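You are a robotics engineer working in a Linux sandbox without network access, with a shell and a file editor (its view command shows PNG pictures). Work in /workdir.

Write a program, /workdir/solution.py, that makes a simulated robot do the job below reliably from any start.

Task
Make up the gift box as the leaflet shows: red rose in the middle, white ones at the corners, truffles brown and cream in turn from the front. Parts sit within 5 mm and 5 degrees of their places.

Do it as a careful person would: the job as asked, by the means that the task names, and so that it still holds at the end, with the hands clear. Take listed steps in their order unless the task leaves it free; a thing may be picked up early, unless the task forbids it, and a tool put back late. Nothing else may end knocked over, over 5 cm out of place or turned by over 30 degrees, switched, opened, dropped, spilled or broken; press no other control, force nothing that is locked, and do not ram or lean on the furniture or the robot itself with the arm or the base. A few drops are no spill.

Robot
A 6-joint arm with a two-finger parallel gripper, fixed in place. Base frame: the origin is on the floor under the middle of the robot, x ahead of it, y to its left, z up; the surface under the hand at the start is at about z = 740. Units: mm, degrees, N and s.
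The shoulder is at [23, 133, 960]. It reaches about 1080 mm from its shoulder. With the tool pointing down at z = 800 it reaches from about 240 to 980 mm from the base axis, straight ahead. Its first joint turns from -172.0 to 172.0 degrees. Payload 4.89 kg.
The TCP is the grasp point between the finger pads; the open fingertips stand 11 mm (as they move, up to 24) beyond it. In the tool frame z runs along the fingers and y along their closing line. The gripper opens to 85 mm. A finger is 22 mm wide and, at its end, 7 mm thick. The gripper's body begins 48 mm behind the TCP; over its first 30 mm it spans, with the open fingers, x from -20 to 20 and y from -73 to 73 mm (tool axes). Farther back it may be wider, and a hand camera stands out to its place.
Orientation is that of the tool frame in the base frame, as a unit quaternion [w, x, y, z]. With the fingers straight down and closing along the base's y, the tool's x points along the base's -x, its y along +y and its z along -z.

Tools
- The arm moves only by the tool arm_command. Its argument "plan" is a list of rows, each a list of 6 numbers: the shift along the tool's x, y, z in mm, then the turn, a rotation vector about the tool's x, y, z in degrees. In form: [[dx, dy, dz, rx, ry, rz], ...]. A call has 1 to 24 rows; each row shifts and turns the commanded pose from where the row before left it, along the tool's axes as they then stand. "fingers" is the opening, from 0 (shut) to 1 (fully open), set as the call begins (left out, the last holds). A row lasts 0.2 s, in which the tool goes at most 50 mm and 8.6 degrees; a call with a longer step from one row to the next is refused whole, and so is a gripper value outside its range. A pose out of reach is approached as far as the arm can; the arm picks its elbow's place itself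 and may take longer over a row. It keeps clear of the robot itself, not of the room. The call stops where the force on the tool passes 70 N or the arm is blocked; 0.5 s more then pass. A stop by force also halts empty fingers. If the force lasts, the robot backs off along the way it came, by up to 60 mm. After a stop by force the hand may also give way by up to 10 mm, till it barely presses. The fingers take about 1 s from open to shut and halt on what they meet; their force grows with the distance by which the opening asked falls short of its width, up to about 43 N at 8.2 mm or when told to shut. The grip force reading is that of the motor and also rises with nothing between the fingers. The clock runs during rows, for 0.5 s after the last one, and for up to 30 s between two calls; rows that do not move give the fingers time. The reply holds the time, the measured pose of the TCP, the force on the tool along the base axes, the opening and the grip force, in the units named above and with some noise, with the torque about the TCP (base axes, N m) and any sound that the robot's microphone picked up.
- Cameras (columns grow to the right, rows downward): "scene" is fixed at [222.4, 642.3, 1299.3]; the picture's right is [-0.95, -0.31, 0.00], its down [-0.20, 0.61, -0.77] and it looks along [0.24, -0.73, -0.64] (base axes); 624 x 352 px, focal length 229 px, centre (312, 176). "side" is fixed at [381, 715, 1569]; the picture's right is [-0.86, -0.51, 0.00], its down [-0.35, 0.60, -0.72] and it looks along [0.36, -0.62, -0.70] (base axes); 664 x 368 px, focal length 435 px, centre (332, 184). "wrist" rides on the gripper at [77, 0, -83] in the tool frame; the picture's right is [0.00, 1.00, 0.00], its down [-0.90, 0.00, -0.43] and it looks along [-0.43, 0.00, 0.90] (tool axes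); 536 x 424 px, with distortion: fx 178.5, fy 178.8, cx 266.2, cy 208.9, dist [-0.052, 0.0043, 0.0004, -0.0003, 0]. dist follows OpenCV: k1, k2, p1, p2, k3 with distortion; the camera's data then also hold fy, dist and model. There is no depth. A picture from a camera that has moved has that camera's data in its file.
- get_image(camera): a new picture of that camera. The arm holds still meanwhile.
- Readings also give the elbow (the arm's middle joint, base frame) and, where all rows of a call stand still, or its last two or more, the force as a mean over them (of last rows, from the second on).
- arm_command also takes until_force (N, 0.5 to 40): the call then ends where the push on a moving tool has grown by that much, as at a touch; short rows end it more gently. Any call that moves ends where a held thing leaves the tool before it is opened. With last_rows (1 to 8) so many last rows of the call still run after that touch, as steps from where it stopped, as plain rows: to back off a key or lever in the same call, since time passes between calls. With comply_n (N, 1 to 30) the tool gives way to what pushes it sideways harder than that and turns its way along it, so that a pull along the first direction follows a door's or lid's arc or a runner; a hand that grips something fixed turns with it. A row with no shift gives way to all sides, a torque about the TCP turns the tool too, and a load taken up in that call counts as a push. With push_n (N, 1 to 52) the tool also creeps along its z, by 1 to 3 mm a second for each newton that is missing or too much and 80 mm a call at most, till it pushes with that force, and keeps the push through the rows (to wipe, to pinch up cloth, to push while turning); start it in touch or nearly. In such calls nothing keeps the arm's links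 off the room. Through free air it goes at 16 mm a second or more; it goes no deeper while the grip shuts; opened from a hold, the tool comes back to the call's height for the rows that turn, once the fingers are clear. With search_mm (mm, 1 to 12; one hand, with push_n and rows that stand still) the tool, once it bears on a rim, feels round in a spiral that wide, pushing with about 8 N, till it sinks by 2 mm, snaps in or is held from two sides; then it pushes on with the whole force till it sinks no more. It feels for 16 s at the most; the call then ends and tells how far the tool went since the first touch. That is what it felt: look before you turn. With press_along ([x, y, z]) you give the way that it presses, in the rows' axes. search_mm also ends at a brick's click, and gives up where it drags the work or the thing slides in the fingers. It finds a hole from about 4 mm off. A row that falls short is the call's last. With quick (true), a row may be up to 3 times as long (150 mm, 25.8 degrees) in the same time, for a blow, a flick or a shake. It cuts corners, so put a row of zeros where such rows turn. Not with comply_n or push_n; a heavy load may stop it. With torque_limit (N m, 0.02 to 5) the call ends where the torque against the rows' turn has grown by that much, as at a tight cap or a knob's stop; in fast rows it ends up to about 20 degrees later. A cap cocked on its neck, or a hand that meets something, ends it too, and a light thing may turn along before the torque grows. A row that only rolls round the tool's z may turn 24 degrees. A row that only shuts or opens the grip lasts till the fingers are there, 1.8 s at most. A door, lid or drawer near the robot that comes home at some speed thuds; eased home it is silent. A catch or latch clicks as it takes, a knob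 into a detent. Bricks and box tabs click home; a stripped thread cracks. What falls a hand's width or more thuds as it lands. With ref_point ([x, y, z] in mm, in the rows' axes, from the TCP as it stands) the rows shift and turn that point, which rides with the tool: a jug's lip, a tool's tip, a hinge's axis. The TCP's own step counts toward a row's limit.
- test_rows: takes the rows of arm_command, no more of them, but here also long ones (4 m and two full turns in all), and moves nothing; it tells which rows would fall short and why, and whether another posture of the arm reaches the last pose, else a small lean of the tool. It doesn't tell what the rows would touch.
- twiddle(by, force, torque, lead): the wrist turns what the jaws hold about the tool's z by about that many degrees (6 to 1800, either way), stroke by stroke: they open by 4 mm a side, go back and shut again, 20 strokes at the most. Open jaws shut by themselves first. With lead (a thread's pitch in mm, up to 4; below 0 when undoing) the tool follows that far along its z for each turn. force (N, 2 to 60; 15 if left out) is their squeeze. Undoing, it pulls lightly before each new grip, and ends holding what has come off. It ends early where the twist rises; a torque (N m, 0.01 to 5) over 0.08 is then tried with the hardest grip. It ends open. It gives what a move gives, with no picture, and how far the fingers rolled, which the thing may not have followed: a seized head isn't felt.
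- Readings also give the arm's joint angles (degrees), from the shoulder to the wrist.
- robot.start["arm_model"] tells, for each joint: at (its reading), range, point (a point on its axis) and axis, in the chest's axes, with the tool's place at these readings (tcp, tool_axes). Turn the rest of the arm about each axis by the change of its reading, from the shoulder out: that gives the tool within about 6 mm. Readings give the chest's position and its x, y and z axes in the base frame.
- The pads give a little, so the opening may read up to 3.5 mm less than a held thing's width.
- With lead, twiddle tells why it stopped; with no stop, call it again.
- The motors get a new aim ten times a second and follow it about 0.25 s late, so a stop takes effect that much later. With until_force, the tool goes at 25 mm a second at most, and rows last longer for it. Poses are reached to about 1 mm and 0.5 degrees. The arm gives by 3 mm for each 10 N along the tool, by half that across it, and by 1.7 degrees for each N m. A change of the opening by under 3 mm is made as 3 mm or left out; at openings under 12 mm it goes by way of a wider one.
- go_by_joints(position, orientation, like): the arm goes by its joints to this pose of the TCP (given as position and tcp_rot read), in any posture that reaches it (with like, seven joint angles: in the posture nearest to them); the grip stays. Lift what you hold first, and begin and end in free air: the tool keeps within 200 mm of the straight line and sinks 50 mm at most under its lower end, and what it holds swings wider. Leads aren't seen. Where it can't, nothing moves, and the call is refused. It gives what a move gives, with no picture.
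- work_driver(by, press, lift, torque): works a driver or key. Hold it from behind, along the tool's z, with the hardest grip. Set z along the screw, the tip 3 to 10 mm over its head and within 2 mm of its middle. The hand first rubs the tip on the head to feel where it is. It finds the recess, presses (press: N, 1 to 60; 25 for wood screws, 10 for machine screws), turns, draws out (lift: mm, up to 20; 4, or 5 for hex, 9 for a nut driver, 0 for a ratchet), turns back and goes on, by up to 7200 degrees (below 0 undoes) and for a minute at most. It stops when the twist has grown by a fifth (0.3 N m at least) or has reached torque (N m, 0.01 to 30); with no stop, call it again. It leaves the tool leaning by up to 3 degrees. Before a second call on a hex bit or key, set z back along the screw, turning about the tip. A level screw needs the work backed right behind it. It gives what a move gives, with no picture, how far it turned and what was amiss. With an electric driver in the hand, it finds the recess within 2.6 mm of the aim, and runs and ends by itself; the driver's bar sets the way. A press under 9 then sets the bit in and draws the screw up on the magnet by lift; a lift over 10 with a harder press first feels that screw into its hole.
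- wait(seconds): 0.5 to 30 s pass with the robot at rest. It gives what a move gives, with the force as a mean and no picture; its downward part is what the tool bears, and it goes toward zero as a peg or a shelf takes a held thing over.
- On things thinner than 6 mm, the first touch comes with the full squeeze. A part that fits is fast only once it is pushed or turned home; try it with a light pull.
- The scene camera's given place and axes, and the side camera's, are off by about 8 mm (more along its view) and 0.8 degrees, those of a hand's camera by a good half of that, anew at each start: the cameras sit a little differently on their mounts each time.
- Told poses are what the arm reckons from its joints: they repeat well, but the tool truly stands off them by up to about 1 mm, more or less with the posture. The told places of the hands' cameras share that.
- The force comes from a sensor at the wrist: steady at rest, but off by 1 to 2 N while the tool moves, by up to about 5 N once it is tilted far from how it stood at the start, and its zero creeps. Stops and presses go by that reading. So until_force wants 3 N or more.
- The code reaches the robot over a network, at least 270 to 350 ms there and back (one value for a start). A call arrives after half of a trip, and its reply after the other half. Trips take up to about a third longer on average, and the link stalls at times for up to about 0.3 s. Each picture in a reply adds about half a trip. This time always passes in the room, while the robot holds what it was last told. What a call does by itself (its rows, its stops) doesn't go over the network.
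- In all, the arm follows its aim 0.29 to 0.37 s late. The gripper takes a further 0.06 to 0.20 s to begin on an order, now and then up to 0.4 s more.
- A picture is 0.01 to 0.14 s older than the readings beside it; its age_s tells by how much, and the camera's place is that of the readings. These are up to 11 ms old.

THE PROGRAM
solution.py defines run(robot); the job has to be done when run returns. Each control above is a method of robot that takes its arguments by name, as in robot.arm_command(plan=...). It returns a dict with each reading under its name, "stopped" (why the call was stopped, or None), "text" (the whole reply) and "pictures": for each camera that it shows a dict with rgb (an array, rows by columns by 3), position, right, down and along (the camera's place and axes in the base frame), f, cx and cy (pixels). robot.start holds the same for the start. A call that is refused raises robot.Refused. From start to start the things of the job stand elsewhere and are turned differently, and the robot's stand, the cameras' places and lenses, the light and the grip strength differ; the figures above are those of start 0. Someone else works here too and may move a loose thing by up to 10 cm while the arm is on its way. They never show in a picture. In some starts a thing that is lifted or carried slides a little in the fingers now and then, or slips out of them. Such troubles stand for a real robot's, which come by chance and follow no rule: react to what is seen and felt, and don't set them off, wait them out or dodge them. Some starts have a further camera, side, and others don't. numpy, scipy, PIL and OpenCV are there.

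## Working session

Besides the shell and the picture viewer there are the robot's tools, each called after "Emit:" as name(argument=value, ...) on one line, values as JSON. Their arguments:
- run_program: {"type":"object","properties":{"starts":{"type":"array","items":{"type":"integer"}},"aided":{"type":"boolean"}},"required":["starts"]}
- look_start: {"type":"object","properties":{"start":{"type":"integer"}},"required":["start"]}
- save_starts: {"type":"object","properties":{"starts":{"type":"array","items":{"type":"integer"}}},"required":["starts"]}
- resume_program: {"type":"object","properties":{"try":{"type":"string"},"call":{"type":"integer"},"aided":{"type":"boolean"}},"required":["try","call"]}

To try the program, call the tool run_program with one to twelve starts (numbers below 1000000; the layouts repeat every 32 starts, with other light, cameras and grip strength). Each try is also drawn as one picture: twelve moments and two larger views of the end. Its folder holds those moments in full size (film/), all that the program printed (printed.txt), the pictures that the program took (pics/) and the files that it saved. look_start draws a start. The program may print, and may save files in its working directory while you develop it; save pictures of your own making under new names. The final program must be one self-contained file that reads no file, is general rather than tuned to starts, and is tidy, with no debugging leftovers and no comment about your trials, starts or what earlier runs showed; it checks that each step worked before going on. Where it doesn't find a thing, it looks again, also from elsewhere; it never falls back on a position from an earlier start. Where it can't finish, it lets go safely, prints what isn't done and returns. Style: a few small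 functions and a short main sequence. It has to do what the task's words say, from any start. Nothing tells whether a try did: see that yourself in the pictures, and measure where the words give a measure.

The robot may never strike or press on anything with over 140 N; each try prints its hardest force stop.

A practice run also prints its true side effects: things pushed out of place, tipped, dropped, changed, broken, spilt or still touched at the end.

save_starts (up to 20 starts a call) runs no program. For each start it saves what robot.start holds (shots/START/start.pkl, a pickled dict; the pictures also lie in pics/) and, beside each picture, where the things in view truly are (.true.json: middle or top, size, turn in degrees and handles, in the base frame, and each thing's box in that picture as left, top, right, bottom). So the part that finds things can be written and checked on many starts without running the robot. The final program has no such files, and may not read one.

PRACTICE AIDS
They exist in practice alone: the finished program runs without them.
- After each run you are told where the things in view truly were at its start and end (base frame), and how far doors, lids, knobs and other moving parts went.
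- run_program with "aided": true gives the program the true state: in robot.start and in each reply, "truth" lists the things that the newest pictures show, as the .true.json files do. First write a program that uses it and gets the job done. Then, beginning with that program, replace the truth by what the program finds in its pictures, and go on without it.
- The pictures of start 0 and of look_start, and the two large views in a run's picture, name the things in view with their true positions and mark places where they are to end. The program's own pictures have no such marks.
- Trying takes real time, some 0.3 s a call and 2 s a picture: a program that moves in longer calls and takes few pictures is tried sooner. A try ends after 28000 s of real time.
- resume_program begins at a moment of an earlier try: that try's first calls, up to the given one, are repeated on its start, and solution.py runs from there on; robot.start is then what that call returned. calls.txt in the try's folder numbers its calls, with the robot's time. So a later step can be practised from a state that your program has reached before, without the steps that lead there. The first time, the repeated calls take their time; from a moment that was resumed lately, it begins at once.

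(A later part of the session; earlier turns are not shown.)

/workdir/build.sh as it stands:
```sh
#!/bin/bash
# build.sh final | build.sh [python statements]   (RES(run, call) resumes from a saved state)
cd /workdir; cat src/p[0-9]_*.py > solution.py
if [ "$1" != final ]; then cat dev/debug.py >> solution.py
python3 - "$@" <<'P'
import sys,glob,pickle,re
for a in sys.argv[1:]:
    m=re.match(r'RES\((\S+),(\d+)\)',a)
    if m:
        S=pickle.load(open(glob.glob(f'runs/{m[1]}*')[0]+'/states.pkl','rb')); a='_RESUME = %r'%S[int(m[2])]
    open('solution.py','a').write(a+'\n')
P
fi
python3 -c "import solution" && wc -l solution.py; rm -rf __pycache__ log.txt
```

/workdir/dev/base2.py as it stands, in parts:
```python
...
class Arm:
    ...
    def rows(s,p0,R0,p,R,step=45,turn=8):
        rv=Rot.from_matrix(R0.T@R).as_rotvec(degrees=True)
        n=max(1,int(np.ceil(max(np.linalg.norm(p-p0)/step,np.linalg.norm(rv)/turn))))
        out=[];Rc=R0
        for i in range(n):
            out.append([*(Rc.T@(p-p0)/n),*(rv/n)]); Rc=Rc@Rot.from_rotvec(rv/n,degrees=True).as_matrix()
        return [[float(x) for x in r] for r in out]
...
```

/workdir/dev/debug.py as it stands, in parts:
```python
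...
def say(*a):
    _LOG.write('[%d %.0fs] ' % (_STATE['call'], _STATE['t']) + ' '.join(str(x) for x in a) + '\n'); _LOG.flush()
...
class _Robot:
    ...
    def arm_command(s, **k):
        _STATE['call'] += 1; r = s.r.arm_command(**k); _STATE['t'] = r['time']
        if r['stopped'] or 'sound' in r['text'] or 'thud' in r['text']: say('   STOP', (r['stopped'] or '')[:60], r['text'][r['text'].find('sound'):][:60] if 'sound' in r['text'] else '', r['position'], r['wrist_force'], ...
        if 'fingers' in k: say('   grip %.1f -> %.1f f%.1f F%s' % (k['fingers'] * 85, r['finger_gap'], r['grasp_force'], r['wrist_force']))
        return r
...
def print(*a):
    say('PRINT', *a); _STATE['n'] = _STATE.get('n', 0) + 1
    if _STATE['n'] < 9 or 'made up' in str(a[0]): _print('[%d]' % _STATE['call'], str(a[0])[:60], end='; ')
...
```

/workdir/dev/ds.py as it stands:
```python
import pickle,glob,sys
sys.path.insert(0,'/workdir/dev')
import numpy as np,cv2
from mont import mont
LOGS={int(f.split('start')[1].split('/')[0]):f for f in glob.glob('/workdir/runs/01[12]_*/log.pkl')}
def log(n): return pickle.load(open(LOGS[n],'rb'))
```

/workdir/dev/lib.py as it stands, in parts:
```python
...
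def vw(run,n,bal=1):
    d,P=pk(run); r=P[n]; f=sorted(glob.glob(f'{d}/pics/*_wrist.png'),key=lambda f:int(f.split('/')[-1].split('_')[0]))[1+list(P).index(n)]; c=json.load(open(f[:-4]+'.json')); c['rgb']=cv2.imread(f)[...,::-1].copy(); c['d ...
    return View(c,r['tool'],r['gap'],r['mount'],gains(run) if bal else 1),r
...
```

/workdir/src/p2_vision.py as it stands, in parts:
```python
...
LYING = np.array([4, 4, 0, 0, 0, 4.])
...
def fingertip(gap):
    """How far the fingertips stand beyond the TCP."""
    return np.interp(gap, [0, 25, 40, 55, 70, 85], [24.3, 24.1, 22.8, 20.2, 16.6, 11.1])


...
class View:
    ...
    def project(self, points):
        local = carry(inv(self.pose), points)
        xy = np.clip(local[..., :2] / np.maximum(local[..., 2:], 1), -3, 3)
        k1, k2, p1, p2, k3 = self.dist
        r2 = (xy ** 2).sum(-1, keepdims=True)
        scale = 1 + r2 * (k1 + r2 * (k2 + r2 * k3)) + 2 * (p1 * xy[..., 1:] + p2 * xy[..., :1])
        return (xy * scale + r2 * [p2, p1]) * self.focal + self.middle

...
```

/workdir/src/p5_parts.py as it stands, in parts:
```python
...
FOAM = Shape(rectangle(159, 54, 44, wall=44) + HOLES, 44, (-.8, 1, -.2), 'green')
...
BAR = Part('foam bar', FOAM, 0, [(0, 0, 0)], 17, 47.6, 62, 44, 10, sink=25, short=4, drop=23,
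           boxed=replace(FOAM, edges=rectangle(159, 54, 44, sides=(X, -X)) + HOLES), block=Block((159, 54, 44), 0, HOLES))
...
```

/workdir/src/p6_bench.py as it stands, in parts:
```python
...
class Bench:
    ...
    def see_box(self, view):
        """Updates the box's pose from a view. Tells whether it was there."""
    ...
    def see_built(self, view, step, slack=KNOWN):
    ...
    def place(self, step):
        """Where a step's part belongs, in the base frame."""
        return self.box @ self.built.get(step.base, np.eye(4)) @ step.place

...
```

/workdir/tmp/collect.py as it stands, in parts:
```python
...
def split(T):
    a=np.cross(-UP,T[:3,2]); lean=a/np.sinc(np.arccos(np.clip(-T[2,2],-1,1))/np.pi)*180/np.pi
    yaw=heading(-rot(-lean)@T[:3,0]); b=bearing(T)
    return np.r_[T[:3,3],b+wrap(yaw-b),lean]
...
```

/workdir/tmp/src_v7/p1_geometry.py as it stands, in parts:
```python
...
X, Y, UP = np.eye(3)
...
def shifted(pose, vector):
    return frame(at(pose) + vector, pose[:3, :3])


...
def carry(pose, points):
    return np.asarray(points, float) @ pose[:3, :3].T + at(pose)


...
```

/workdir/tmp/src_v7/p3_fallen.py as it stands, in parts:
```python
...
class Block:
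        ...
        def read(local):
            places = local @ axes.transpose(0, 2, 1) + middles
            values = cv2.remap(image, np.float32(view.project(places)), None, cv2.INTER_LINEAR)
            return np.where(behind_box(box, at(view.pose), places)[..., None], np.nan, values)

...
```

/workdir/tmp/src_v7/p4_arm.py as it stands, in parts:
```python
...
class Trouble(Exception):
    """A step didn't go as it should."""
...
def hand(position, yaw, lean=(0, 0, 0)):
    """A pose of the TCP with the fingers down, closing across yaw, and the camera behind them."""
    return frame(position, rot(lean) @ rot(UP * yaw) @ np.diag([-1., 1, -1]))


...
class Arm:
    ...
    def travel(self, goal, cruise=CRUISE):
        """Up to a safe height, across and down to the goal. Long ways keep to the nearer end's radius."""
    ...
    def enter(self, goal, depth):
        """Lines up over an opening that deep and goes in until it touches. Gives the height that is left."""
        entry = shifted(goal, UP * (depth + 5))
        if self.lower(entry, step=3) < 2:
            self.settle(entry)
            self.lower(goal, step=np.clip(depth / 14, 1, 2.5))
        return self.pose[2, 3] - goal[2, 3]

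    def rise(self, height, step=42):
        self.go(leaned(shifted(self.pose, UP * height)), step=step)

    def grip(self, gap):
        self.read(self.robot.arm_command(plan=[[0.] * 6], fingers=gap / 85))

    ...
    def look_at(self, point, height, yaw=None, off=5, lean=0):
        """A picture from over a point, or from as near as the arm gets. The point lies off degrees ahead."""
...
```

Emit:
run_program(starts=[297,301,309,310,311,312])

```text
start 297: the program ran to its end; ended at 1225 s after 472 calls; force stops 0; side effects: none; picture: runs/058_start297/film.png
truly, at the start (base frame, mm): wooden gift box middle [749.0, -88.0, 770.0], turned -91.0 degrees; plywood divider middle [604.0, -75.0, 771.0], turned 14.0 degrees; plastic liner middle [670.0, -354.0, 758.0], turned -92.0 degrees; foam bar middle [856.0, -289.0, 762.0], turned 3.0 degrees; foam bar middle [960.0, -422.0, 762.0], turned 23.0 degrees; foam bar middle [870.0, -586.0, 762.0], turned 107.0 degrees; short rose middle [758.0, 277.0, 795.0], turned -75.0 degrees; short rose middle [831.0, 299.0, 795.0], turned -35.0 degrees; short rose middle [725.0, 112.0, 795.0], turned 5.0 degrees; short rose middle [796.0, 132.0, 795.0], turned 45.0 degrees; short rose middle [873.0, 150.0, 795.0], turned 85.0 degrees; short rose middle [682.0, 256.0, 795.0], turned 125.0 degrees; short rose middle [849.0, 224.0, 795.0], turned 165.0 degrees; short rose middle [704.0, 183.0, 795.0], turned -155.0 degrees; short rose middle [777.0, 203.0, 795.0], turned -115.0 degrees; truffle insert middle [693.0, -583.0, 765.0], turned 79.0 degrees
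truly, at the end (base frame, mm): wooden gift box middle [749.0, -88.0, 770.0], turned -91.0 degrees; plywood divider middle [747.0, -144.0, 773.0], turned 88.0 degrees; plastic liner middle [751.0, -50.0, 766.0], turned -91.0 degrees; foam bar middle [700.0, -48.0, 774.0], turned -91.0 degrees; foam bar middle [670.0, -353.0, 762.0], turned 178.0 degrees; foam bar middle [805.0, -52.0, 774.0], turned 89.0 degrees; short rose middle [758.0, 277.0, 795.0], turned -75.0 degrees; short rose middle [831.0, 299.0, 795.0], turned -35.0 degrees; short rose middle [725.0, 112.0, 795.0], turned 5.0 degrees; short rose middle [796.0, 132.0, 795.0], turned 45.0 degrees; short rose middle [873.0, 150.0, 795.0], turned 85.0 degrees; short rose middle [682.0, 256.0, 795.0], turned 125.0 degrees; short rose middle [849.0, 224.0, 795.0], turned 165.0 degrees; short rose middle [704.0, 183.0, 795.0], turned -155.0 degrees; short rose middle [777.0, 203.0, 795.0], turned -115.0 degrees; truffle insert middle [693.0, -583.0, 765.0], turned 79.0 degrees
[194] foam bar: the foam bar does not go in; [228] foam bar: the foam bar does not go in; [265] foam bar: the foam bar does not go in; [302] foam bar: the foam bar does not go in; [339] foam bar: the foam bar does not go in; [378] foam bar: the foam bar does not go in; [412] foam bar: the foam bar does not go in; [451] foam bar: the foam bar does not go in;

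start 301: the program ran to its end; ended at 2154 s after 1078 calls; force stops 0; side effects: none; picture: runs/058_start301/film.png
truly, at the start (base frame, mm): wooden gift box middle [736.0, -64.0, 770.0], turned -87.0 degrees; plywood divider middle [593.0, -73.0, 771.0], turned 6.0 degrees; plastic liner middle [589.0, -315.0, 758.0], turned -96.0 degrees; foam bar middle [789.0, -251.0, 762.0], turned -2.0 degrees; foam bar middle [794.0, -377.0, 762.0], turned -9.0 degrees; foam bar middle [900.0, -519.0, 762.0], turned -28.0 degrees; short rose middle [712.0, 328.0, 795.0], turned -82.0 degrees; short rose middle [787.0, 341.0, 795.0], turned -42.0 degrees; short rose middle [657.0, 170.0, 795.0], turned -2.0 degrees; short rose middle [731.0, 180.0, 795.0], turned 38.0 degrees; short rose middle [809.0, 188.0, 795.0], turned 78.0 degrees; short rose middle [634.0, 318.0, 795.0], turned 118.0 degrees; short rose middle [795.0, 264.0, 795.0], turned 158.0 degrees; short rose middle [646.0, 242.0, 795.0], turned -162.0 degrees; short rose middle [722.0, 253.0, 795.0], turned -122.0 degrees; truffle insert middle [670.0, -558.0, 765.0], turned 20.0 degrees
truly, at the end (base frame, mm): wooden gift box middle [760.0, -11.0, 770.0], turned -85.0 degrees; plywood divider middle [764.0, -67.0, 773.0], turned 95.0 degrees; plastic liner middle [757.0, 29.0, 766.0], turned -85.0 degrees; foam bar middle [702.0, 23.0, 774.0], turned 95.0 degrees; foam bar middle [813.0, 33.0, 774.0], turned 95.0 degrees; foam bar middle [757.0, 27.0, 774.0], turned -85.0 degrees; short rose middle [816.0, -22.0, 801.0], turned -28.0 degrees; short rose middle [702.0, 22.0, 801.0], turned -36.0 degrees; short rose middle [707.0, -31.0, 801.0], turned -23.0 degrees;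 short rose middle [762.0, -29.0, 801.0], turned -36.0 degrees; short rose middle [760.0, 28.0, 801.0], turned 144.0 degrees; short rose middle [755.0, 82.0, 801.0], turned 147.0 degrees; short rose middle [697.0, 78.0, 801.0], turned 153.0 degrees; short rose middle [813.0, 34.0, 801.0], turned 143.0 degrees; short rose middle [808.0, 87.0, 801.0], turned 156.0 degrees; truffle insert middle [768.0, -106.0, 773.0], turned -86.0 degrees
[234] brown truffle: the part slipped out of the fingers; [295] brown truffle: no brown truffle is in sight; [356] brown truffle: no brown truffle is in sight; [417] brown truffle: no brown truffle is in sight; [470] brown truffle: no brown truffle is in sight; [527] brown truffle: no brown truffle is in sight; [588] brown truffle: no brown truffle is in sight; [641] brown truffle: no brown truffle is in sight;

start 309: the program ran to its end; ended at 1149 s after 543 calls; force stops 0; side effects: none; picture: runs/058_start309/film.png
truly, at the start (base frame, mm): wooden gift box middle [639.0, -303.0, 770.0], turned -135.0 degrees; plywood divider middle [523.0, -212.0, 771.0], turned -48.0 degrees; plastic liner middle [393.0, -416.0, 758.0], turned -136.0 degrees; foam bar middle [558.0, -513.0, 762.0], turned -45.0 degrees; foam bar middle [536.0, -728.0, 762.0], turned -154.0 degrees; foam bar middle [328.0, -666.0, 762.0], turned 142.0 degrees; short rose middle [929.0, -74.0, 795.0], turned -142.0 degrees; short rose middle [977.0, -133.0, 795.0], turned -102.0 degrees; short rose middle [764.0, -107.0, 795.0], turned -62.0 degrees; short rose middle [810.0, -165.0, 795.0], turned -22.0 degrees; short rose middle [856.0, -229.0, 795.0], turned 18.0 degrees; short rose middle [880.0, -12.0, 795.0], turned 58.0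 degrees; short rose middle [915.0, -179.0, 795.0], turned 98.0 degrees; short rose middle [821.0, -61.0, 795.0], turned 138.0 degrees; short rose middle [868.0, -121.0, 795.0], turned 178.0 degrees; truffle insert middle [287.0, -501.0, 765.0], turned -133.0 degrees
truly, at the end (base frame, mm): wooden gift box middle [641.0, -301.0, 770.0], turned -135.0 degrees; plywood divider middle [601.0, -340.0, 773.0], turned -136.0 degrees; plastic liner middle [669.0, -276.0, 766.0], turned -135.0 degrees; foam bar middle [706.0, -315.0, 774.0], turned -135.0 degrees; foam bar middle [667.0, -274.0, 774.0], turned 45.0 degrees; foam bar middle [628.0, -236.0, 774.0], turned -135.0 degrees; short rose middle [587.0, -275.0, 801.0], turned 102.0 degrees; short rose middle [628.0, -234.0, 801.0], turned -88.0 degrees; short rose middle [746.0, -274.0, 801.0], turned -73.0 degrees; short rose middle [705.0, -234.0, 801.0], turned -87.0 degrees; short rose middle [667.0, -276.0, 801.0], turned 90.0 degrees; short rose middle [626.0, -315.0, 801.0], turned 97.0 degrees; short rose middle [667.0, -196.0, 801.0], turned 103.0 degrees; short rose middle [706.0, -314.0, 801.0], turned 93.0 degrees; short rose middle [665.0, -354.0, 801.0], turned 104.0 degrees; truffle insert middle [573.0, -368.0, 773.0], turned -136.0 degrees
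[543] The gift box is made up.;

start 310: the program ran to its end; ended at 1064 s after 491 calls; force stops 0; side effects: none; picture: runs/058_start310/film.png
truly, at the start (base frame, mm): wooden gift box middle [796.0, 65.0, 770.0], turned -91.0 degrees; plywood divider middle [621.0, 83.0, 771.0], turned -35.0 degrees; plastic liner middle [650.0, -257.0, 758.0], turned -95.0 degrees; foam bar middle [850.0, -143.0, 762.0], turned 2.0 degrees; foam bar middle [863.0, -235.0, 762.0], turned 6.0 degrees; foam bar middle [943.0, -391.0, 762.0], turned -146.0 degrees; short rose middle [773.0, 412.0, 795.0], turned -83.0 degrees; short rose middle [848.0, 423.0, 795.0], turned -43.0 degrees; short rose middle [715.0, 255.0, 795.0], turned -3.0 degrees; short rose middle [788.0, 263.0, 795.0], turned 37.0 degrees; short rose middle [866.0, 270.0, 795.0], turned 77.0 degrees; short rose middle [695.0, 404.0, 795.0], turned 117.0 degrees; short rose middle [854.0, 346.0, 795.0], turned 156.0 degrees; short rose middle [705.0, 328.0, 795.0], turned -163.0 degrees; short rose middle [781.0, 336.0, 795.0], turned -123.0 degrees; truffle insert middle [720.0, -462.0, 765.0], turned -1.0 degrees
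truly, at the end (base frame, mm): wooden gift box middle [796.0, 65.0, 770.0], turned -91.0 degrees; plywood divider middle [795.0, 8.0, 773.0], turned -91.0 degrees; plastic liner middle [796.0, 104.0, 766.0], turned -91.0 degrees; foam bar middle [740.0, 105.0, 774.0], turned 88.0 degrees; foam bar middle [851.0, 101.0, 774.0], turned 89.0 degrees; foam bar middle [796.0, 103.0, 774.0], turned -91.0 degrees; short rose middle [743.0, 161.0, 801.0], turned -31.0 degrees; short rose middle [741.0, 105.0, 801.0], turned -44.0 degrees; short rose middle [854.0, 158.0, 801.0], turned -29.0 degrees; short rose middle [793.0, 46.0, 801.0], turned -44.0 degrees; short rose middle [797.0, 104.0, 801.0], turned 137.0 degrees; short rose middle [797.0, 157.0, 801.0], turned 137.0 degrees; short rose middle [739.0, 48.0, 801.0], turned 146.0 degrees; short rose middle [851.0, 102.0, 801.0], turned 137.0 degrees; short rose middle [850.0, 44.0, 801.0], turned 150.0 degrees; truffle insert middle [794.0, -30.0, 773.0], turned -91.0 degrees
[491] The gift box is made up.;

start 311: the program ran to its end; ended at 1073 s after 519 calls; force stops 0; side effects: none; picture: runs/058_start311/film.png
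truly, at the start (base frame, mm): wooden gift box middle [797.0, 65.0, 770.0], turned -85.0 degrees; plywood divider middle [645.0, -17.0, 771.0], turned 7.0 degrees; plastic liner middle [656.0, -210.0, 758.0], turned -88.0 degrees; foam bar middle [844.0, -143.0, 762.0], turned -4.0 degrees; foam bar middle [882.0, -268.0, 762.0], turned -9.0 degrees; foam bar middle [838.0, -408.0, 762.0], turned 79.0 degrees; short rose middle [788.0, 438.0, 795.0], turned -91.0 degrees; short rose middle [864.0, 439.0, 795.0], turned -51.0 degrees; short rose middle [709.0, 290.0, 795.0], turned -11.0 degrees; short rose middle [783.0, 289.0, 795.0], turned 29.0 degrees; short rose middle [861.0, 284.0, 795.0], turned 69.0 degrees; short rose middle [709.0, 440.0, 795.0], turned 109.0 degrees; short rose middle [860.0, 361.0, 795.0], turned 149.0 degrees; short rose middle [709.0, 364.0, 795.0], turned -171.0 degrees; short rose middle [785.0, 362.0, 795.0], turned -131.0 degrees; truffle insert middle [659.0, -366.0, 765.0], turned -79.0 degrees
truly, at the end (base frame, mm): wooden gift box middle [797.0, 65.0, 770.0], turned -85.0 degrees; plywood divider middle [801.0, 9.0, 773.0], turned 95.0 degrees; plastic liner middle [793.0, 103.0, 766.0], turned -84.0 degrees; foam bar middle [739.0, 97.0, 774.0], turned 95.0 degrees; foam bar middle [849.0, 109.0, 774.0], turned 96.0 degrees; foam bar middle [794.0, 103.0, 774.0], turned 96.0 degrees; short rose middle [735.0, 154.0, 801.0], turned -25.0 degrees; short rose middle [739.0, 99.0, 801.0], turned -38.0 degrees; short rose middle [845.0, 164.0, 801.0], turned -22.0 degrees; short rose middle [800.0, 48.0, 801.0], turned -34.0 degrees; short rose middle [794.0, 102.0, 801.0], turned 144.0 degrees; short rose middle [789.0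, 157.0, 801.0], turned 145.0 degrees; short rose middle [746.0, 40.0, 801.0], turned 152.0 degrees; short rose middle [849.0, 108.0, 801.0], turned 143.0 degrees; short rose middle [854.0, 52.0, 801.0], turned 153.0 degrees; truffle insert middle [806.0, -31.0, 773.0], turned -85.0 degrees
[519] The gift box is made up.;

start 312: the program ran to its end; ended at 1199 s after 584 calls; force stops 0; side effects: none; picture: runs/058_start312/film.png
truly, at the start (base frame, mm): wooden gift box middle [342.0, -592.0, 770.0], turned -175.0 degrees; plywood divider middle [285.0, -401.0, 771.0], turned -71.0 degrees; plastic liner middle [89.0, -474.0, 758.0], turned 180.0 degrees; foam bar middle [124.0, -657.0, 762.0], turned -89.0 degrees; foam bar middle [72.0, -844.0, 762.0], turned 88.0 degrees; foam bar middle [-66.0, -729.0, 762.0], turned -131.0 degrees; short rose middle [696.0, -553.0, 795.0], turned -165.0 degrees; short rose middle [717.0, -626.0, 795.0], turned -125.0 degrees; short rose middle [532.0, -518.0, 795.0], turned -85.0 degrees; short rose middle [551.0, -589.0, 795.0], turned -45.0 degrees; short rose middle [568.0, -666.0, 795.0], turned -5.0 degrees; short rose middle [676.0, -477.0, 795.0], turned 35.0 degrees; short rose middle [642.0, -643.0, 795.0], turned 75.0 degrees; short rose middle [603.0, -498.0, 795.0], turned 115.0 degrees; short rose middle [622.0, -572.0, 795.0], turned 155.0 degrees; truffle insert middle [-131.0, -504.0, 765.0], turned -3.0 degrees
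truly, at the end (base frame, mm): wooden gift box middle [341.0, -592.0, 770.0], turned -175.0 degrees; plywood divider middle [286.0, -598.0, 773.0], turned 5.0 degrees; plastic liner middle [380.0, -588.0, 766.0], turned -175.0 degrees; foam bar middle [374.0, -533.0, 774.0], turned -175.0 degrees; foam bar middle [379.0, -587.0, 774.0], turned 5.0 degrees; foam bar middle [383.0, -642.0, 774.0], turned -175.0 degrees; short rose middle [431.0, -529.0, 801.0], turned -117.0 degrees; short rose middle [376.0, -531.0, 801.0], turned -126.0 degrees; short rose middle [441.0, -637.0, 801.0], turned -112.0 degrees; short rose middle [434.0, -583.0, 801.0], turned -127.0 degrees; short rose middle [380.0, -589.0, 801.0], turned 53.0 degrees; short rose middle [322.0, -594.0, 801.0], turned 55.0 degrees; short rose middle [317.0, -538.0, 801.0], turned 64.0 degrees; short rose middle [382.0, -642.0, 801.0], turned 53.0 degrees; short rose middle [327.0, -646.0, 801.0], turned 61.0 degrees; truffle insert middle [246.0, -601.0, 773.0], turned -175.0 degrees
[584] The gift box is made up.;
```

```bash
cd /workdir && awk '/INSTALL liner/,0' runs/058_start297/log.txt | head -120 | cut -c1-190 | grep -v "search\|plan_grip"
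```

```text
[51 149s] INSTALL liner
[54 155s]    grip 20.0 -> 20.0 f0.0 F[0.1, 0.2, -0.2]
[56 158s]     fit black by (0.1 -0.1 0.0 y0.1) 0.91
[58 166s]   enter (669.4 -436.8 783.3 y178.4) 17 -> -0.59 
[59 168s]    grip 0.0 -> 2.9 f18.1 F[0.0, 0.2, 0.4]
[60 170s] PUT liner
[62 173s]     fit white by (0.3 0.4 0.0 y-0.1) 1.00
[68 186s]   enter (749.1 -132.7 823.3 y178.6) 22 -> -0.28 
[69 188s]    grip 13.9 -> 14.1 f0.0 F[-0.5, 0.3, -0.2]
[70 190s] INSPECT liner
[72 192s]     fit white by (-0.2 -0.4 0.0 y0.1) 0.91
[72 192s]     fit black by (0.1 -1.0 3.0 y-0.1 t0.6) 1.00
[72 192s] INSTALL foam bar
[75 199s]    grip 62.0 -> 62.1 f0.1 F[0.3, -0.2, 0.5]
[77 202s]     fit green by (0.6 0.4 0.0 y-0.0) 0.79
[79 210s]   enter (857.1 -288.5 788.5 y-177.2) 17 -> -0.57 
[80 212s]    grip 44.0 -> 47.7 f14.3 F[-0.3, 0.2, 2.6]
[81 215s] PUT foam bar
[83 219s]     fit white by (-0.1 -0.0 0.0 y-0.0) 1.00
[86 229s]    grip 57.7 -> 57.6 f0.0 F[0.2, -0.2, 0.2]
[87 231s] INSPECT foam bar
[89 233s]     fit white by (0.3 -0.0 0.0 y0.0) 0.94
[89 233s]     fit green by (-0.3 1.8 1.0 y-0.6 t2.4) 0.87
[89 233s]     fit green by (-0.0 3.0 0.0 y-0.8) 0.84
[89 233s]   see_built v foam bar [4. 4. 0. 0. 0. 4.] -> True (-38.3 -53.0 12.0 y-0.8)
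[89 233s] INSTALL foam bar
[91 238s] PULL foam bar (870.7 -586.6 740.0 y-72.8)
[92 241s]    grip 0.0 -> 0.0 f15.0 F[-0.6, 0.0, -0.3]
[92 241s]    lean goal (844.6 -567.8 885.0 y-67.5 t30.0) tw -161
[96 255s]    STOP stopped in row 13: the force on the tool changed by as much   [876.3, -590.4, 809.7] [-0.5, -1.7, 1.6] [0.27, 0.05, 0.12] 0.0
[102 263s] PULL foam bar (837.3 -542.1 740.0 y-71.2)
[103 265s]    grip 0.0 -> 0.0 f14.8 F[-0.4, 0.1, -0.2]
[103 265s]    lean goal (810.9 -523.7 885.0 y-66.5 t30.0) tw -162
[106 273s]    STOP stopped in row 14: the force on the tool changed by as much   [843.4, -546.1, 809.4] [-1.3, -1.1, 1.7] [0.19, -0.05, 0.11] 0.0
[112 282s] PULL foam bar (825.6 -515.7 740.0 y-70.9)
[113 284s]    grip 0.0 -> 0.0 f14.3 F[0.5, 0.0, -0.7]
[113 284s]    lean goal (798.9 -497.7 885.0 y-65.5 t30.0) tw -162
[116 292s]    STOP stopped in row 13: the force on the tool changed by as much   [831.4, -518.5, 809.6] [-0.9, -0.1, 2.4] [0.11, 0.06, 0.06] 0.0
[123 306s]    grip 62.0 -> 62.7 f0.1 F[-0.5, 0.6, 0.3]
[126 314s]     fit green by (0.1 0.2 0.0 y-0.2) 0.97
[131 325s]   enter (790.4 -471.4 788.5 y109.3) 17 -> -0.22 
[132 327s]    grip 44.0 -> 48.0 f14.6 F[-1.0, 0.8, 4.8]
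[133 330s] PUT foam bar
[135 334s]     fit white by (-0.2 0.2 0.0 y0.2) 0.96
[141 348s]    grip 57.7 -> 57.6 f0.0 F[-0.1, 0.4, 0.4]
[142 350s] INSPECT foam bar
[144 352s]     fit white by (0.1 -0.3 0.0 y-0.1) 0.98
[144 352s]     fit green by (1.1 -0.2 1.5 y-0.3 t1.8) 0.86
[144 352s]     fit green by (1.4 -0.7 0.0 y0.1) 0.86
[144 352s]   see_built v foam bar [4. 4. 0. 0. 0. 4.] -> True (-36.9 55.3 12.0 y0.1)
[144 352s] INSTALL foam bar
[146 357s] PULL foam bar (960.6 -422.7 740.0 y22.8)
[147 360s]    grip 0.0 -> 0.0 f17.9 F[0.3, 0.5, 0.3]
[147 360s]    lean goal (961.4 -423.1 884.1 y-58.5 t34.0) tw -160
[151 375s]    STOP stopped in row 18: the force on the tool changed by as much   [996.8, -438.5, 796.5] [-0.8, -0.6, 1.4] [0.11, 0.04, 0.08] 0.0
[157 384s] PULL foam bar (940.7 -403.9 740.0 y21.0)
[158 386s]    grip 0.0 -> 0.0 f17.2 F[-0.1, -0.4, -0.1]
[158 386s]    lean goal (943.1 -405.0 885.0 y-56.8 t30.0) tw -160
[161 395s]    STOP stopped in row 18: the force on the tool changed by as much   [978.5, -421.8, 800.6] [-1.1, -1.2, 2.1] [0.22, 0.02, 0.11] 0.0
[167 404s] PULL foam bar (921.7 -387.2 740.0 y20.3)
[168 406s]    grip 0.0 -> 0.0 f17.8 F[-0.4, 0.0, -0.7]
[168 406s]    lean goal (892.4 -374.0 885.0 y-56.4 t30.0) tw -161
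[171 414s]    STOP stopped in row 14: the force on the tool changed by as much   [927.9, -389.4, 809.5] [-0.7, -1.0, 2.3] [0.18, 0.08, 0.09] 0.0
[178 428s]    grip 62.0 -> 62.1 f0.1 F[0.0, 0.3, 0.7]
[180 433s]     fit green by (0.4 0.2 0.0 y-0.0) 0.82
[185 444s]   enter (875.4 -355.1 788.5 y-155.4) 17 -> -0.64 
[186 447s]    grip 44.0 -> 48.0 f12.8 F[-0.1, 0.5, 2.9]
[187 449s] PUT foam bar
[189 454s]     fit white by (-0.1 0.4 0.0 y-0.0) 0.98
[193 462s]    STOP stopped in row 8: the force on the tool changed by as much a  [749.7, -46.1, 843.4] [0.0, -0.7, -1.7] [0.12, 0.03, 0.01] 48.0
[194 464s] PRINT foam bar: the foam bar does not go in
[194 464s] SET_DOWN foam bar
[196 474s]    STOP stopped in row 24: the force on the tool changed by as much   [671.4, -353.2, 788.0] [0.6, -0.2, 1.1] [0.01, 0.15, 0.01] 48.0
[197 476s]    grip 58.0 -> 57.9 f0.0 F[0.6, -0.1, 0.6]
[200 481s]    grip 0.0 -> 0.0 f17.1 F[-0.5, -0.2, -0.4]
[202 485s]     fit white by (0.3 -0.3 0.0 y-0.0) 0.99
[212 504s]   hunt foam bar [ 672.3 -354.3  761.9] -> (671.6 -354.4 762.0 y-1.6) []
[214 527s]   stands_ready foam bar (671.6 -354.4 762.0 y-1.6) -> True 
[217 532s]    grip 62.0 -> 62.4 f0.1 F[-0.3, 0.2, 0.4]
[219 537s]     fit green by (0.2 0.1 0.0 y-0.1) 0.87
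[221 545s]   enter (671.7 -354.4 788.5 y-1.7) 17 -> -0.25 
[222 547s]    grip 44.0 -> 48.3 f12.7 F[-0.6, 0.9, 2.5]
[223 550s] PUT foam bar
[225 554s]     fit white by (-0.1 -0.1 0.0 y-0.0) 0.96
[227 559s]    STOP stopped in row 11: the force on the tool changed by as much   [750.1, -46.1, 841.5] [0.4, 0.5, 3.2] [-0.09, 0.03, 0.03] 48.3
[228 561s] PRINT foam bar: the foam bar does not go in
[228 561s] SET_DOWN foam bar
[230 571s]    STOP stopped in row 24: the force on the tool changed by as much   [671.3, -352.9, 788.0] [-1.1, -0.4, -0.1] [0.09, -0.15, 0.03] 48.0
[231 573s]    grip 58.0 -> 57.9 f0.1 F[-0.2, -0.6, -0.4]
[234 578s]    grip 0.0 -> 0.0 f17.1 F[-0.2, -0.1, -0.6]
```

```bash
cd /workdir && awk '/INSTALL brown/,0' runs/058_start301/log.txt | head -90 | cut -c1-190; ls runs/058_start301/film
```

```text
[179 430s] INSTALL brown truffle
[181 434s]     search brown [[(526.8 258.6 743.5 y94.7) 1.00] [(540.3 194.5 743.5 y94.7) 0.96] [(566.9 296.2 743.5 y94.7) 0.14]]
[181 434s]   plan_grip brown truffle brown(540.3 194.5 743.5 y94.7)1.00 -> [(540.3 194.5 781.0 y-175.3) (540.3 194.5 743.5 y-85.3)] 
[182 437s]    grip 38.0 -> 38.4 f0.0 F[0.4, 0.9, 0.7]
[184 441s]     fit brown by (-0.6 0.0 0.0 y0.0) 1.00
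[188 451s]   enter (540.3 195.1 781.0 y-175.3) 16.50 -> -0.10 
[189 453s]    grip 21.0 -> 26.1 f13.4 F[0.1, 1.0, 0.2]
[190 454s] PUT brown truffle
[192 458s]     fit white by (-0.1 -0.4 0.0 y0.0) 1.00
[192 458s]     fit gold by (0.2 0.4 0.0 y-0.1) 0.64
[192 458s]   see_built v insert -> True (95.7 0.8 8.0 y-0.5)
[197 472s]   enter (703.4 -112.7 811.0 y-175.8) 15 -> -0.49 
[198 474s]    grip 32.1 -> 32.1 f0.0 F[0.4, 0.9, -0.6]
[199 476s] INSPECT brown truffle
[201 478s]     fit white by (0.4 0.1 0.0 y-0.0) 0.95
[201 478s]     fit brown by (0.2 -0.3 -1.4 y0.0 t0.3) 1.00
[201 478s]     fit brown by (0.4 -0.5 0.0 y0.0) 1.00
[201 478s]   see_built v brown truffle [4. 4. 0. 0. 0. 4.] -> True (95.5 -65.4 30.0 y-0.5)
[201 478s] INSTALL cream truffle
[203 482s]     search pale [[(544.8 137.0 743.5 y94.7) 1.00] [(522.9 245.5 743.5 y94.7) 0.46] [(540.2 127.3 743.5 y94.7) 0.43]]
[203 482s]   plan_grip cream truffle pale(544.8 137.0 743.5 y94.7)1.00 -> [(544.8 137.0 781.0 y-175.3) (544.8 137.0 743.5 y-85.3)] 
[204 484s]    grip 38.0 -> 38.1 f0.1 F[0.4, 0.3, 0.1]
[206 487s]     fit pale by (-0.6 0.5 0.0 y0.0) 1.00
[208 495s]   enter (545.3 137.7 781.0 y-175.3) 16.50 -> 0.21 
[209 496s]    grip 21.0 -> 26.1 f11.5 F[0.2, 0.4, 0.1]
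[210 498s] PUT cream truffle
[212 502s]     fit white by (-0.4 0.5 0.0 y-0.1) 0.97
[212 502s]     fit gold by (-0.1 -0.2 0.0 y0.1) 0.54
[212 502s]   see_built v insert -> True (95.6 0.6 8.0 y-0.4)
[218 517s]   enter (742.4 -109.7 811.0 y-175.8) 15 -> -0.49 
[219 519s]    grip 32.1 -> 32.1 f0.1 F[0.1, 0.9, -0.2]
[220 520s] INSPECT cream truffle
[222 523s]     fit white by (0.1 -0.3 0.0 y0.1) 0.96
[222 523s]     fit pale by (-0.1 -0.9 -2.6 y-0.0 t0.8) 1.00
[222 523s]     fit pale by (-0.2 -1.5 0.0 y0.0) 1.00
[222 523s]   see_built v cream truffle [4. 4. 0. 0. 0. 4.] -> True (95.2 -27.7 30.0 y-0.4)
[222 523s] INSTALL brown truffle
[224 528s]     search brown [[(526.8 259.2 743.5 y94.7) 0.96] [(607.3 286.2 743.5 y94.7) 0.22] [(594.1 316.4 743.5 y94.7) 0.22]]
[224 528s]   plan_grip brown truffle brown(526.8 259.2 743.5 y94.7)1.00 -> [(526.8 259.2 781.0 y-175.3) (526.8 259.2 743.5 y-85.3)] 
[225 530s]    grip 38.0 -> 38.1 f0.0 F[0.3, 0.6, 0.0]
[227 532s]     fit brown by (-0.0 0.2 0.0 y0.0) 1.00
[230 541s]   enter (527.0 259.2 781.0 y-175.3) 16.50 -> -0.50 
[231 543s]    grip 21.0 -> 26.1 f12.0 F[0.2, 0.6, -0.4]
[232 544s] PUT brown truffle
[233 546s]    STOP stopped in row 5: the held thing left the tool; the commande  [547.3, 161.5, 897.5] [0.3, -0.2, -0.4] [0.02, 0.04, 0.0] 21.6
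[234 548s]    grip 16.6 -> 16.5 f0.0 F[0.0, 0.1, -0.3]
[234 548s] PRINT brown truffle: the part slipped out of the fingers
[244 572s]   survey [brown truffle cream truffle card] 740 9 -> None wood(598.6 -123.0 746.0 y5.8)0.57 wood(611.8 -680.6 746.0 y-89.9)0.61 pale(530.2 309.3 743.5 y94.7)1.00 pale(560.7 -79.1 
[246 581s]     search brown [[(489.7 137.9 743.5 y94.7) 0.37] [(671.1 138.6 743.5 y94.7) 0.28] [(508.6 138.6 743.5 y94.7) 0.25]]
[248 583s]     search brown [[(490.2 148.7 743.5 y94.7) 0.29] [(486.3 137.0 743.5 y94.7) 0.25] [(663.4 119.5 743.5 y94.7) 0.17]]
[250 585s]     search brown [[(494.5 154.5 743.5 y94.7) 0.33] [(602.3 333.1 743.5 y94.7) 0.19] [(540.2 339.0 743.5 y94.7) 0.18]]
[252 588s]     search brown [[(573.3 209.5 743.5 y94.7) 0.32] [(604.4 349.2 743.5 y94.7) 0.16] [(592.8 285.3 743.5 y94.7) 0.12]]
[254 590s]     search brown [[(531.7 344.7 743.5 y94.7) 0.16] [(589.9 274.1 743.5 y94.7) 0.14] [(588.1 331.9 743.5 y94.7) 0.13]]
[256 592s]     search brown [[(529.6 346.2 743.5 y94.7) 0.18] [(597.6 257.8 743.5 y94.7) 0.16] [(592.2 288.2 743.5 y94.7) 0.15]]
[258 595s]     search brown [[(494.3 150.6 743.5 y94.7) 0.49] [(488.8 138.0 743.5 y94.7) 0.34] [(627.0 141.5 743.5 y94.7) 0.16]]
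[260 597s]     search brown [[(484.0 138.6 743.5 y94.7) 0.17] [(594.6 301.3 743.5 y94.7) 0.14] [(597.3 278.1 743.5 y94.7) 0.11]]
[262 600s]     search brown [[(497.4 155.8 743.5 y94.7) 0.55] [(615.7 343.0 743.5 y94.7) 0.23] [(654.3 369.0 743.5 y94.7) 0.09]]
[264 602s]     search brown [[(708.2 355.3 743.5 y94.7) 0.24] [(615.3 344.0 743.5 y94.7) 0.19] [(609.5 349.4 743.5 y94.7) 0.15]]
[274 626s]   survey [brown truffle cream truffle card] 860 -9 -> None wood(598.6 -123.0 746.0 y5.8)0.57 wood(611.8 -680.6 746.0 y-89.9)0.61 pale(530.2 309.3 743.5 y94.7)1.00 pale(560.7 -79.1
[277 636s]     search brown [[(671.6 138.8 743.5 y94.8) 0.31] [(494.7 150.2 743.5 y94.8) 0.31] [(489.3 138.0 743.5 y94.8) 0.31]]
[279 638s]     search brown [[(486.8 138.3 743.5 y94.8) 0.36] [(579.0 305.5 743.5 y94.8) 0.10] [(593.1 286.7 743.5 y94.8) 0.09]]
[281 641s]     search brown [[(494.7 153.8 743.5 y94.8) 0.51] [(648.1 242.1 743.5 y94.8) 0.24] [(602.2 334.6 743.5 y94.8) 0.14]]
[283 643s]     search brown [[(486.0 140.4 743.5 y94.8) 0.33] [(623.2 344.1 743.5 y94.8) 0.26] [(631.0 355.8 743.5 y94.8) 0.18]]
[285 645s]     search brown [[(494.1 154.3 743.5 y94.7) 0.44] [(488.8 141.8 743.5 y94.7) 0.36] [(600.6 346.5 743.5 y94.7) 0.16]]
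[287 647s]     search brown [[(491.7 151.2 743.5 y94.7) 0.28] [(605.3 346.3 743.5 y94.7) 0.17] [(634.8 356.8 743.5 y94.7) 0.17]]
[289 650s]     search brown [[(639.3 363.9 743.5 y94.7) 0.14] [(709.2 368.4 743.5 y94.7) 0.14] [(683.6 410.7 743.5 y94.7) 0.05]]
[291 652s]     search brown [[(711.2 460.2 743.5 y94.7) 0.14] [(673.2 471.0 743.5 y94.7) 0.10] [(640.1 411.7 743.5 y94.7) 0.09]]
[293 655s]     search brown [[(694.4 152.6 743.5 y94.7) 0.21] [(632.5 357.2 743.5 y94.7) 0.19] [(746.4 202.0 743.5 y94.7) 0.13]]
[295 657s]     search brown [[(729.2 181.0 743.5 y94.7) 0.26] [(768.7 375.1 743.5 y94.7) 0.11] [(728.5 390.9 743.5 y94.7) 0.08]]
[295 657s] PRINT brown truffle: no brown truffle is in sight
[305 682s]   survey [brown truffle cream truffle card] 740 9 -> None wood(598.6 -123.0 746.0 y5.8)0.57 wood(611.8 -680.6 746.0 y-89.9)0.61 pale(530.2 309.3 743.5 y94.7)1.00 pale(560.7 -79.1 
[307 690s]     search brown [[(497.7 151.1 743.5 y94.7) 0.29] [(670.5 138.6 743.5 y94.7) 0.27] [(496.6 138.9 743.5 y94.7) 0.26]]
[309 693s]     search brown [[(663.7 138.4 743.5 y94.7) 0.28] [(487.4 137.3 743.5 y94.7) 0.27] [(656.9 116.0 743.5 y94.7) 0.22]]
[311 695s]     search brown [[(494.1 153.9 743.5 y94.7) 0.34] [(597.4 326.6 743.5 y94.7) 0.20] [(602.3 335.4 743.5 y94.7) 0.17]]
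[313 697s]     search brown [[(635.0 356.9 743.5 y94.7) 0.14] [(629.2 362.5 743.5 y94.7) 0.11] [(620.3 357.7 743.5 y94.7) 0.09]]
[315 700s]     search brown [[(615.0 342.3 743.5 y94.7) 0.24] [(638.2 369.5 743.5 y94.7) 0.09] [(663.1 387.8 743.5 y94.7) 0.07]]
[317 702s]     search brown [[(690.4 435.1 743.5 y94.7) 0.08] [(698.5 399.4 743.5 y94.7) 0.06] [(648.7 408.2 743.5 y94.7) 0.03]]
[319 705s]     search brown [[(624.8 189.2 743.5 y94.7) 0.23] [(765.9 146.2 743.5 y94.7) 0.22] [(682.6 140.9 743.5 y94.7) 0.22]]
[321 707s]     search brown [[(678.6 140.8 743.5 y94.7) 0.25] [(687.0 148.0 743.5 y94.7) 0.25] [(747.7 147.7 743.5 y94.7) 0.18]]
[323 710s]     search brown [[(647.4 229.0 743.5 y94.7) 0.20] [(628.3 326.6 743.5 y94.7) 0.19] [(699.7 393.8 743.5 y94.7) 0.14]]
[325 712s]     search brown [[(864.2 210.9 743.5 y94.7) 0.08] [(723.7 376.6 743.5 y94.7) 0.08] [(851.7 348.2 743.5 y94.7) 0.06]]
[335 736s]   survey [brown truffle cream truffle card] 860 -9 -> None wood(598.6 -123.0 746.0 y5.8)0.57 wood(611.8 -680.6 746.0 y-89.9)0.61 pale(530.2 309.3 743.5 y94.7)1.00 pale(560.7 -79.1
[338 746s]     search brown [[(495.3 149.6 743.5 y94.9) 0.45] [(491.2 137.7 743.5 y94.9) 0.28] [(671.1 138.6 743.5 y94.9) 0.25]]
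[340 748s]     search brown [[(488.6 136.9 743.5 y94.9) 0.36] [(663.1 138.2 743.5 y94.9) 0.28] [(506.4 155.0 743.5 y94.9) 0.25]]
[342 750s]     search brown [[(493.7 154.1 743.5 y94.9) 0.47] [(604.2 336.1 743.5 y94.9) 0.15] [(606.9 189.6 743.5 y94.9) 0.10]]
[344 753s]     search brown [[(488.0 138.5 743.5 y94.9) 0.31] [(643.3 246.1 743.5 y94.9) 0.18] [(589.1 284.6 743.5 y94.9) 0.11]]
[346 756s]     search brown [[(694.9 354.9 743.5 y94.7) 0.18] [(704.3 370.3 743.5 y94.7) 0.13] [(674.2 369.7 743.5 y94.7) 0.06]]
[348 758s]     search brown [[(631.9 375.8 743.5 y94.7) 0.09] [(730.8 382.2 743.5 y94.7) 0.06] [(667.3 374.0 743.5 y94.7) 0.06]]
[350 760s]     search brown [[(711.7 401.9 743.5 y94.7) 0.10] [(648.1 418.0 743.5 y94.7) 0.10] [(647.5 391.6 743.5 y94.7) 0.08]]
[352 763s]     search brown [[(633.9 237.0 743.5 y94.7) 0.54] [(789.1 254.9 743.5 y94.7) 0.24] [(845.5 458.8 743.5 y94.7) 0.07]]
00_0s.png
01_61s.png
02_131s.png
03_214s.png
04_343s.png
05_528s.png
06_730s.png
07_951s.png
08_1186s.png
09_1461s.png
10_1797s.png
11_2154s.png
```

```bash
cd /workdir && python3 - <<'E'
exec(open('dev/lib.py').read())
a=[]
for n in (246,258,254):
    v,r=vw('058_start301',n); a.append(v.rgb[:300,:,::-1].clip(0,255).astype(np.uint8))
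b=[]
for n in (89,144,189):
    v,r=vw('058_start297',n); u=v.project(carry(r['box'],[-38,0,50])).astype(int); im=v.rgb[...,::-1].clip(0,255).astype(np.uint8)
    b.append(cv2.resize(im[max(u[1]-100,0):max(u[1]-100,0)+200,u[0]-134:u[0]+134],None,fx=2,fy=2,interpolation=cv2.INTER_CUBIC))
cv2.imwrite('tmp/v.png',np.vstack([np.hstack(a),np.hstack(b)]))
E
```

```text
(no output)
```

View /workdir/tmp/v.png

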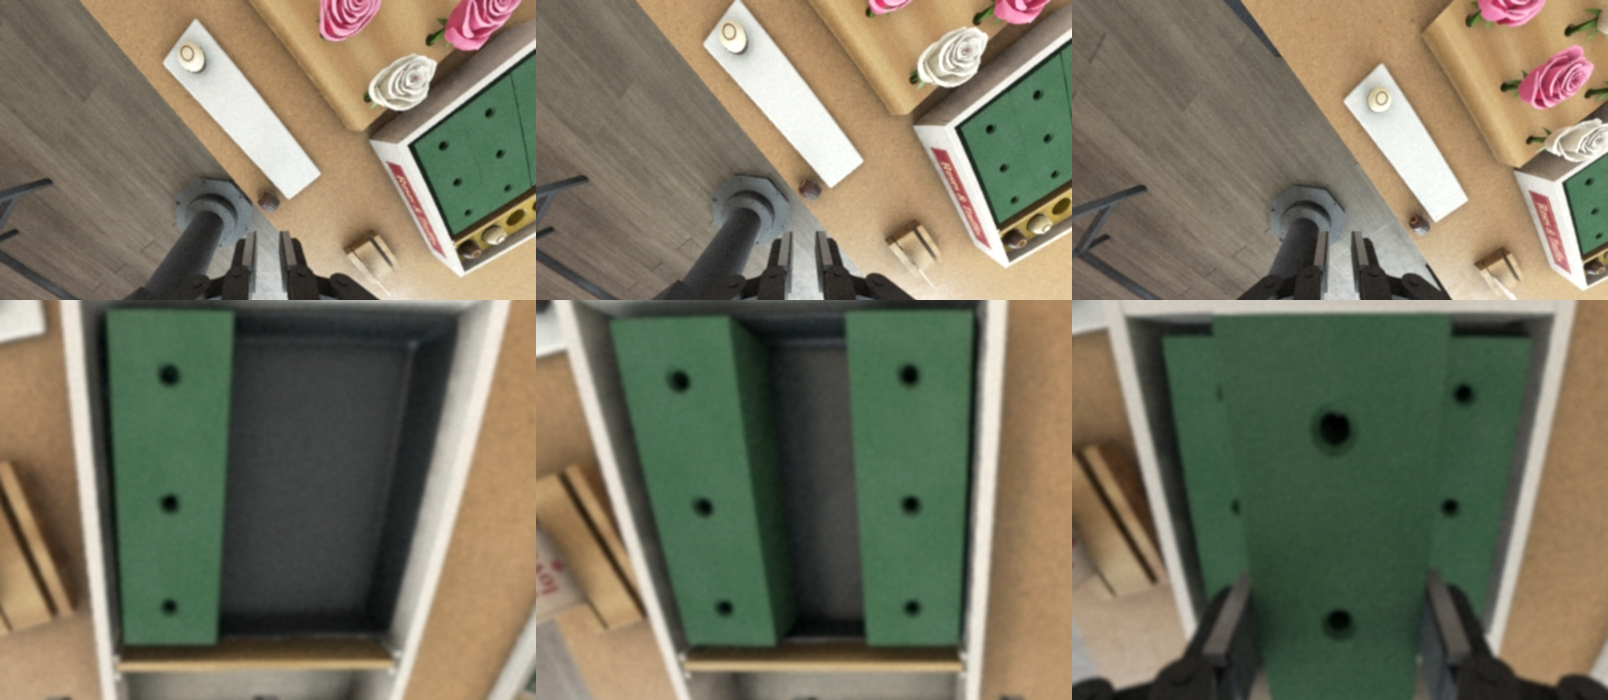

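```bash
cd /workdir && python3 - <<'E'
import glob,re,collections
n=0; rows=[]; full=0
for d in sorted(glob.glob('runs/0[2-5]*_start*')):
    try: L=open(d+'/log.txt').read()
    except: continue
    if 'find_box' not in L: continue
    n+=1; inst=len(re.findall('INSTALL',L)); full+=inst>=20
    sl=[(m.start(),m[1],m[2]) for m in re.finditer(r'\[(\d+) \d+s\] PRINT (.*?): the part slipped',L)]
    if sl:
        out=[]
        for pos,c,p in sl:
            k=len(re.findall('INSTALL',L[:pos])); last=re.findall(r'stopped in row (\d+): the held.*?\[([^\]]*)\]',L[:pos])
            out.append(f'{p}#{k}'+(' z%s'%last[-1][1].split(',')[2] if last else ''))
        rows.append((d[5:],inst,out))
print(n,full)
for r in rows: print(*r)
E
```

```text
125 77
032_start123 20 ['divider#1 z 890.0']
032_start126 20 ['divider#1 z 861.8', 'white rose#15 z 861.8']
032_start136 20 ['divider#1 z 888.6']
035_start134 2 ['liner#2 z 965.8']
043_start169 20 ['insert#6 z 888.2']
043_start184 6 ['foam bar#5 z 888.8']
046_start198 20 ['insert#6 z 887.8']
049_start209 20 ['foam bar#5 z 888.4', 'card#11 z 854.6']
049_start211 20 ['foam bar#3 z 889.5']
049_start215 20 ['divider#1 z 889.4', 'foam bar#5 z 887.6']
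050_start258 20 ['foam bar#4 z 889.1', 'foam bar#4 z 888.3']
050_start265 20 ['divider#1 z 880.5', 'foam bar#5 z 880.5']
053_start285 20 ['card#11 z 856.3']
053_start292 20 ['divider#1 z 872.5']
054_start301 16 ['white rose#15 z 877.4']
054_start305 20 ['foam bar#5 z 888.2']
054_start307 20 ['insert#6 z 889.0']
058_start301 20 ['brown truffle#9 z 897.5']
```

```bash
cd /workdir && cat > tmp/x1.py <<'E'
def _exp(s, step):
    arm, bench = s.arm, s.bench
    def bars():
        v = arm.look_at(carry(bench.place(step), UP * FOAM.top), 200); bench.see_box(v)
        for o in list(bench.built):
            if o.part is BAR: bench.see_built(v, o, LYING)
    arm.grip(10); bars()
    for g in (28, 32, 35, 38, 41):
        goal = bench.place(step) @ hand(UP * (16 + fingertip(34)), 0)
        arm.travel(shifted(goal, UP * 60))
        if arm.enter(goal, 28) < 4:
            arm.grip(g); arm.read(arm.robot.arm_command(plan=[[0.]*6]*2)); say('F', arm.gap, arm.squeeze); arm.grip(18)
        arm.rise(60); bars()
    raise Trouble('dev')
_ins = _exp
E
./build.sh "RES(058_start297,144)" "$(cat tmp/x1.py)"
```

```text
1487 solution.py
```

Emit:
resume_program(try="058_start297", call=144)

```text
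start 297: the program ran to its end; ended at 465 s after 57 calls; force stops 0; side effects: none; picture: runs/059_start297/film.png
truly, at the start (base frame, mm): wooden gift box middle [749.0, -88.0, 770.0], turned -91.0 degrees; plywood divider middle [604.0, -75.0, 771.0], turned 14.0 degrees; plastic liner middle [670.0, -354.0, 758.0], turned -92.0 degrees; foam bar middle [856.0, -289.0, 762.0], turned 3.0 degrees; foam bar middle [960.0, -422.0, 762.0], turned 23.0 degrees; foam bar middle [870.0, -586.0, 762.0], turned 107.0 degrees; short rose middle [758.0, 277.0, 795.0], turned -75.0 degrees; short rose middle [831.0, 299.0, 795.0], turned -35.0 degrees; short rose middle [725.0, 112.0, 795.0], turned 5.0 degrees; short rose middle [796.0, 132.0, 795.0], turned 45.0 degrees; short rose middle [873.0, 150.0, 795.0], turned 85.0 degrees; short rose middle [682.0, 256.0, 795.0], turned 125.0 degrees; short rose middle [849.0, 224.0, 795.0], turned 165.0 degrees; short rose middle [704.0, 183.0, 795.0], turned -155.0 degrees; short rose middle [777.0, 203.0, 795.0], turned -115.0 degrees; truffle insert middle [693.0, -583.0, 765.0], turned 79.0 degrees
truly, at the end (base frame, mm): wooden gift box middle [749.0, -88.0, 770.0], turned -91.0 degrees; plywood divider middle [747.0, -144.0, 773.0], turned 88.0 degrees; plastic liner middle [749.0, -50.0, 766.0], turned -91.0 degrees; foam bar middle [692.0, -50.0, 774.0], turned -91.0 degrees; foam bar middle [960.0, -422.0, 762.0], turned 23.0 degrees; foam bar middle [806.0, -52.0, 774.0], turned 89.0 degrees; short rose middle [758.0, 277.0, 795.0], turned -75.0 degrees; short rose middle [831.0, 299.0, 795.0], turned -35.0 degrees; short rose middle [725.0, 112.0, 795.0], turned 5.0 degrees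; short rose middle [796.0, 132.0, 795.0], turned 45.0 degrees; short rose middle [873.0, 150.0, 795.0], turned 85.0 degrees; short rose middle [682.0, 256.0, 795.0], turned 125.0 degrees; short rose middle [849.0, 224.0, 795.0], turned 165.0 degrees; short rose middle [704.0, 183.0, 795.0], turned -155.0 degrees; short rose middle [777.0, 203.0, 795.0], turned -115.0 degrees; truffle insert middle [693.0, -583.0, 765.0], turned 79.0 degrees
[56] Stopped, because dev. Not done:;
```

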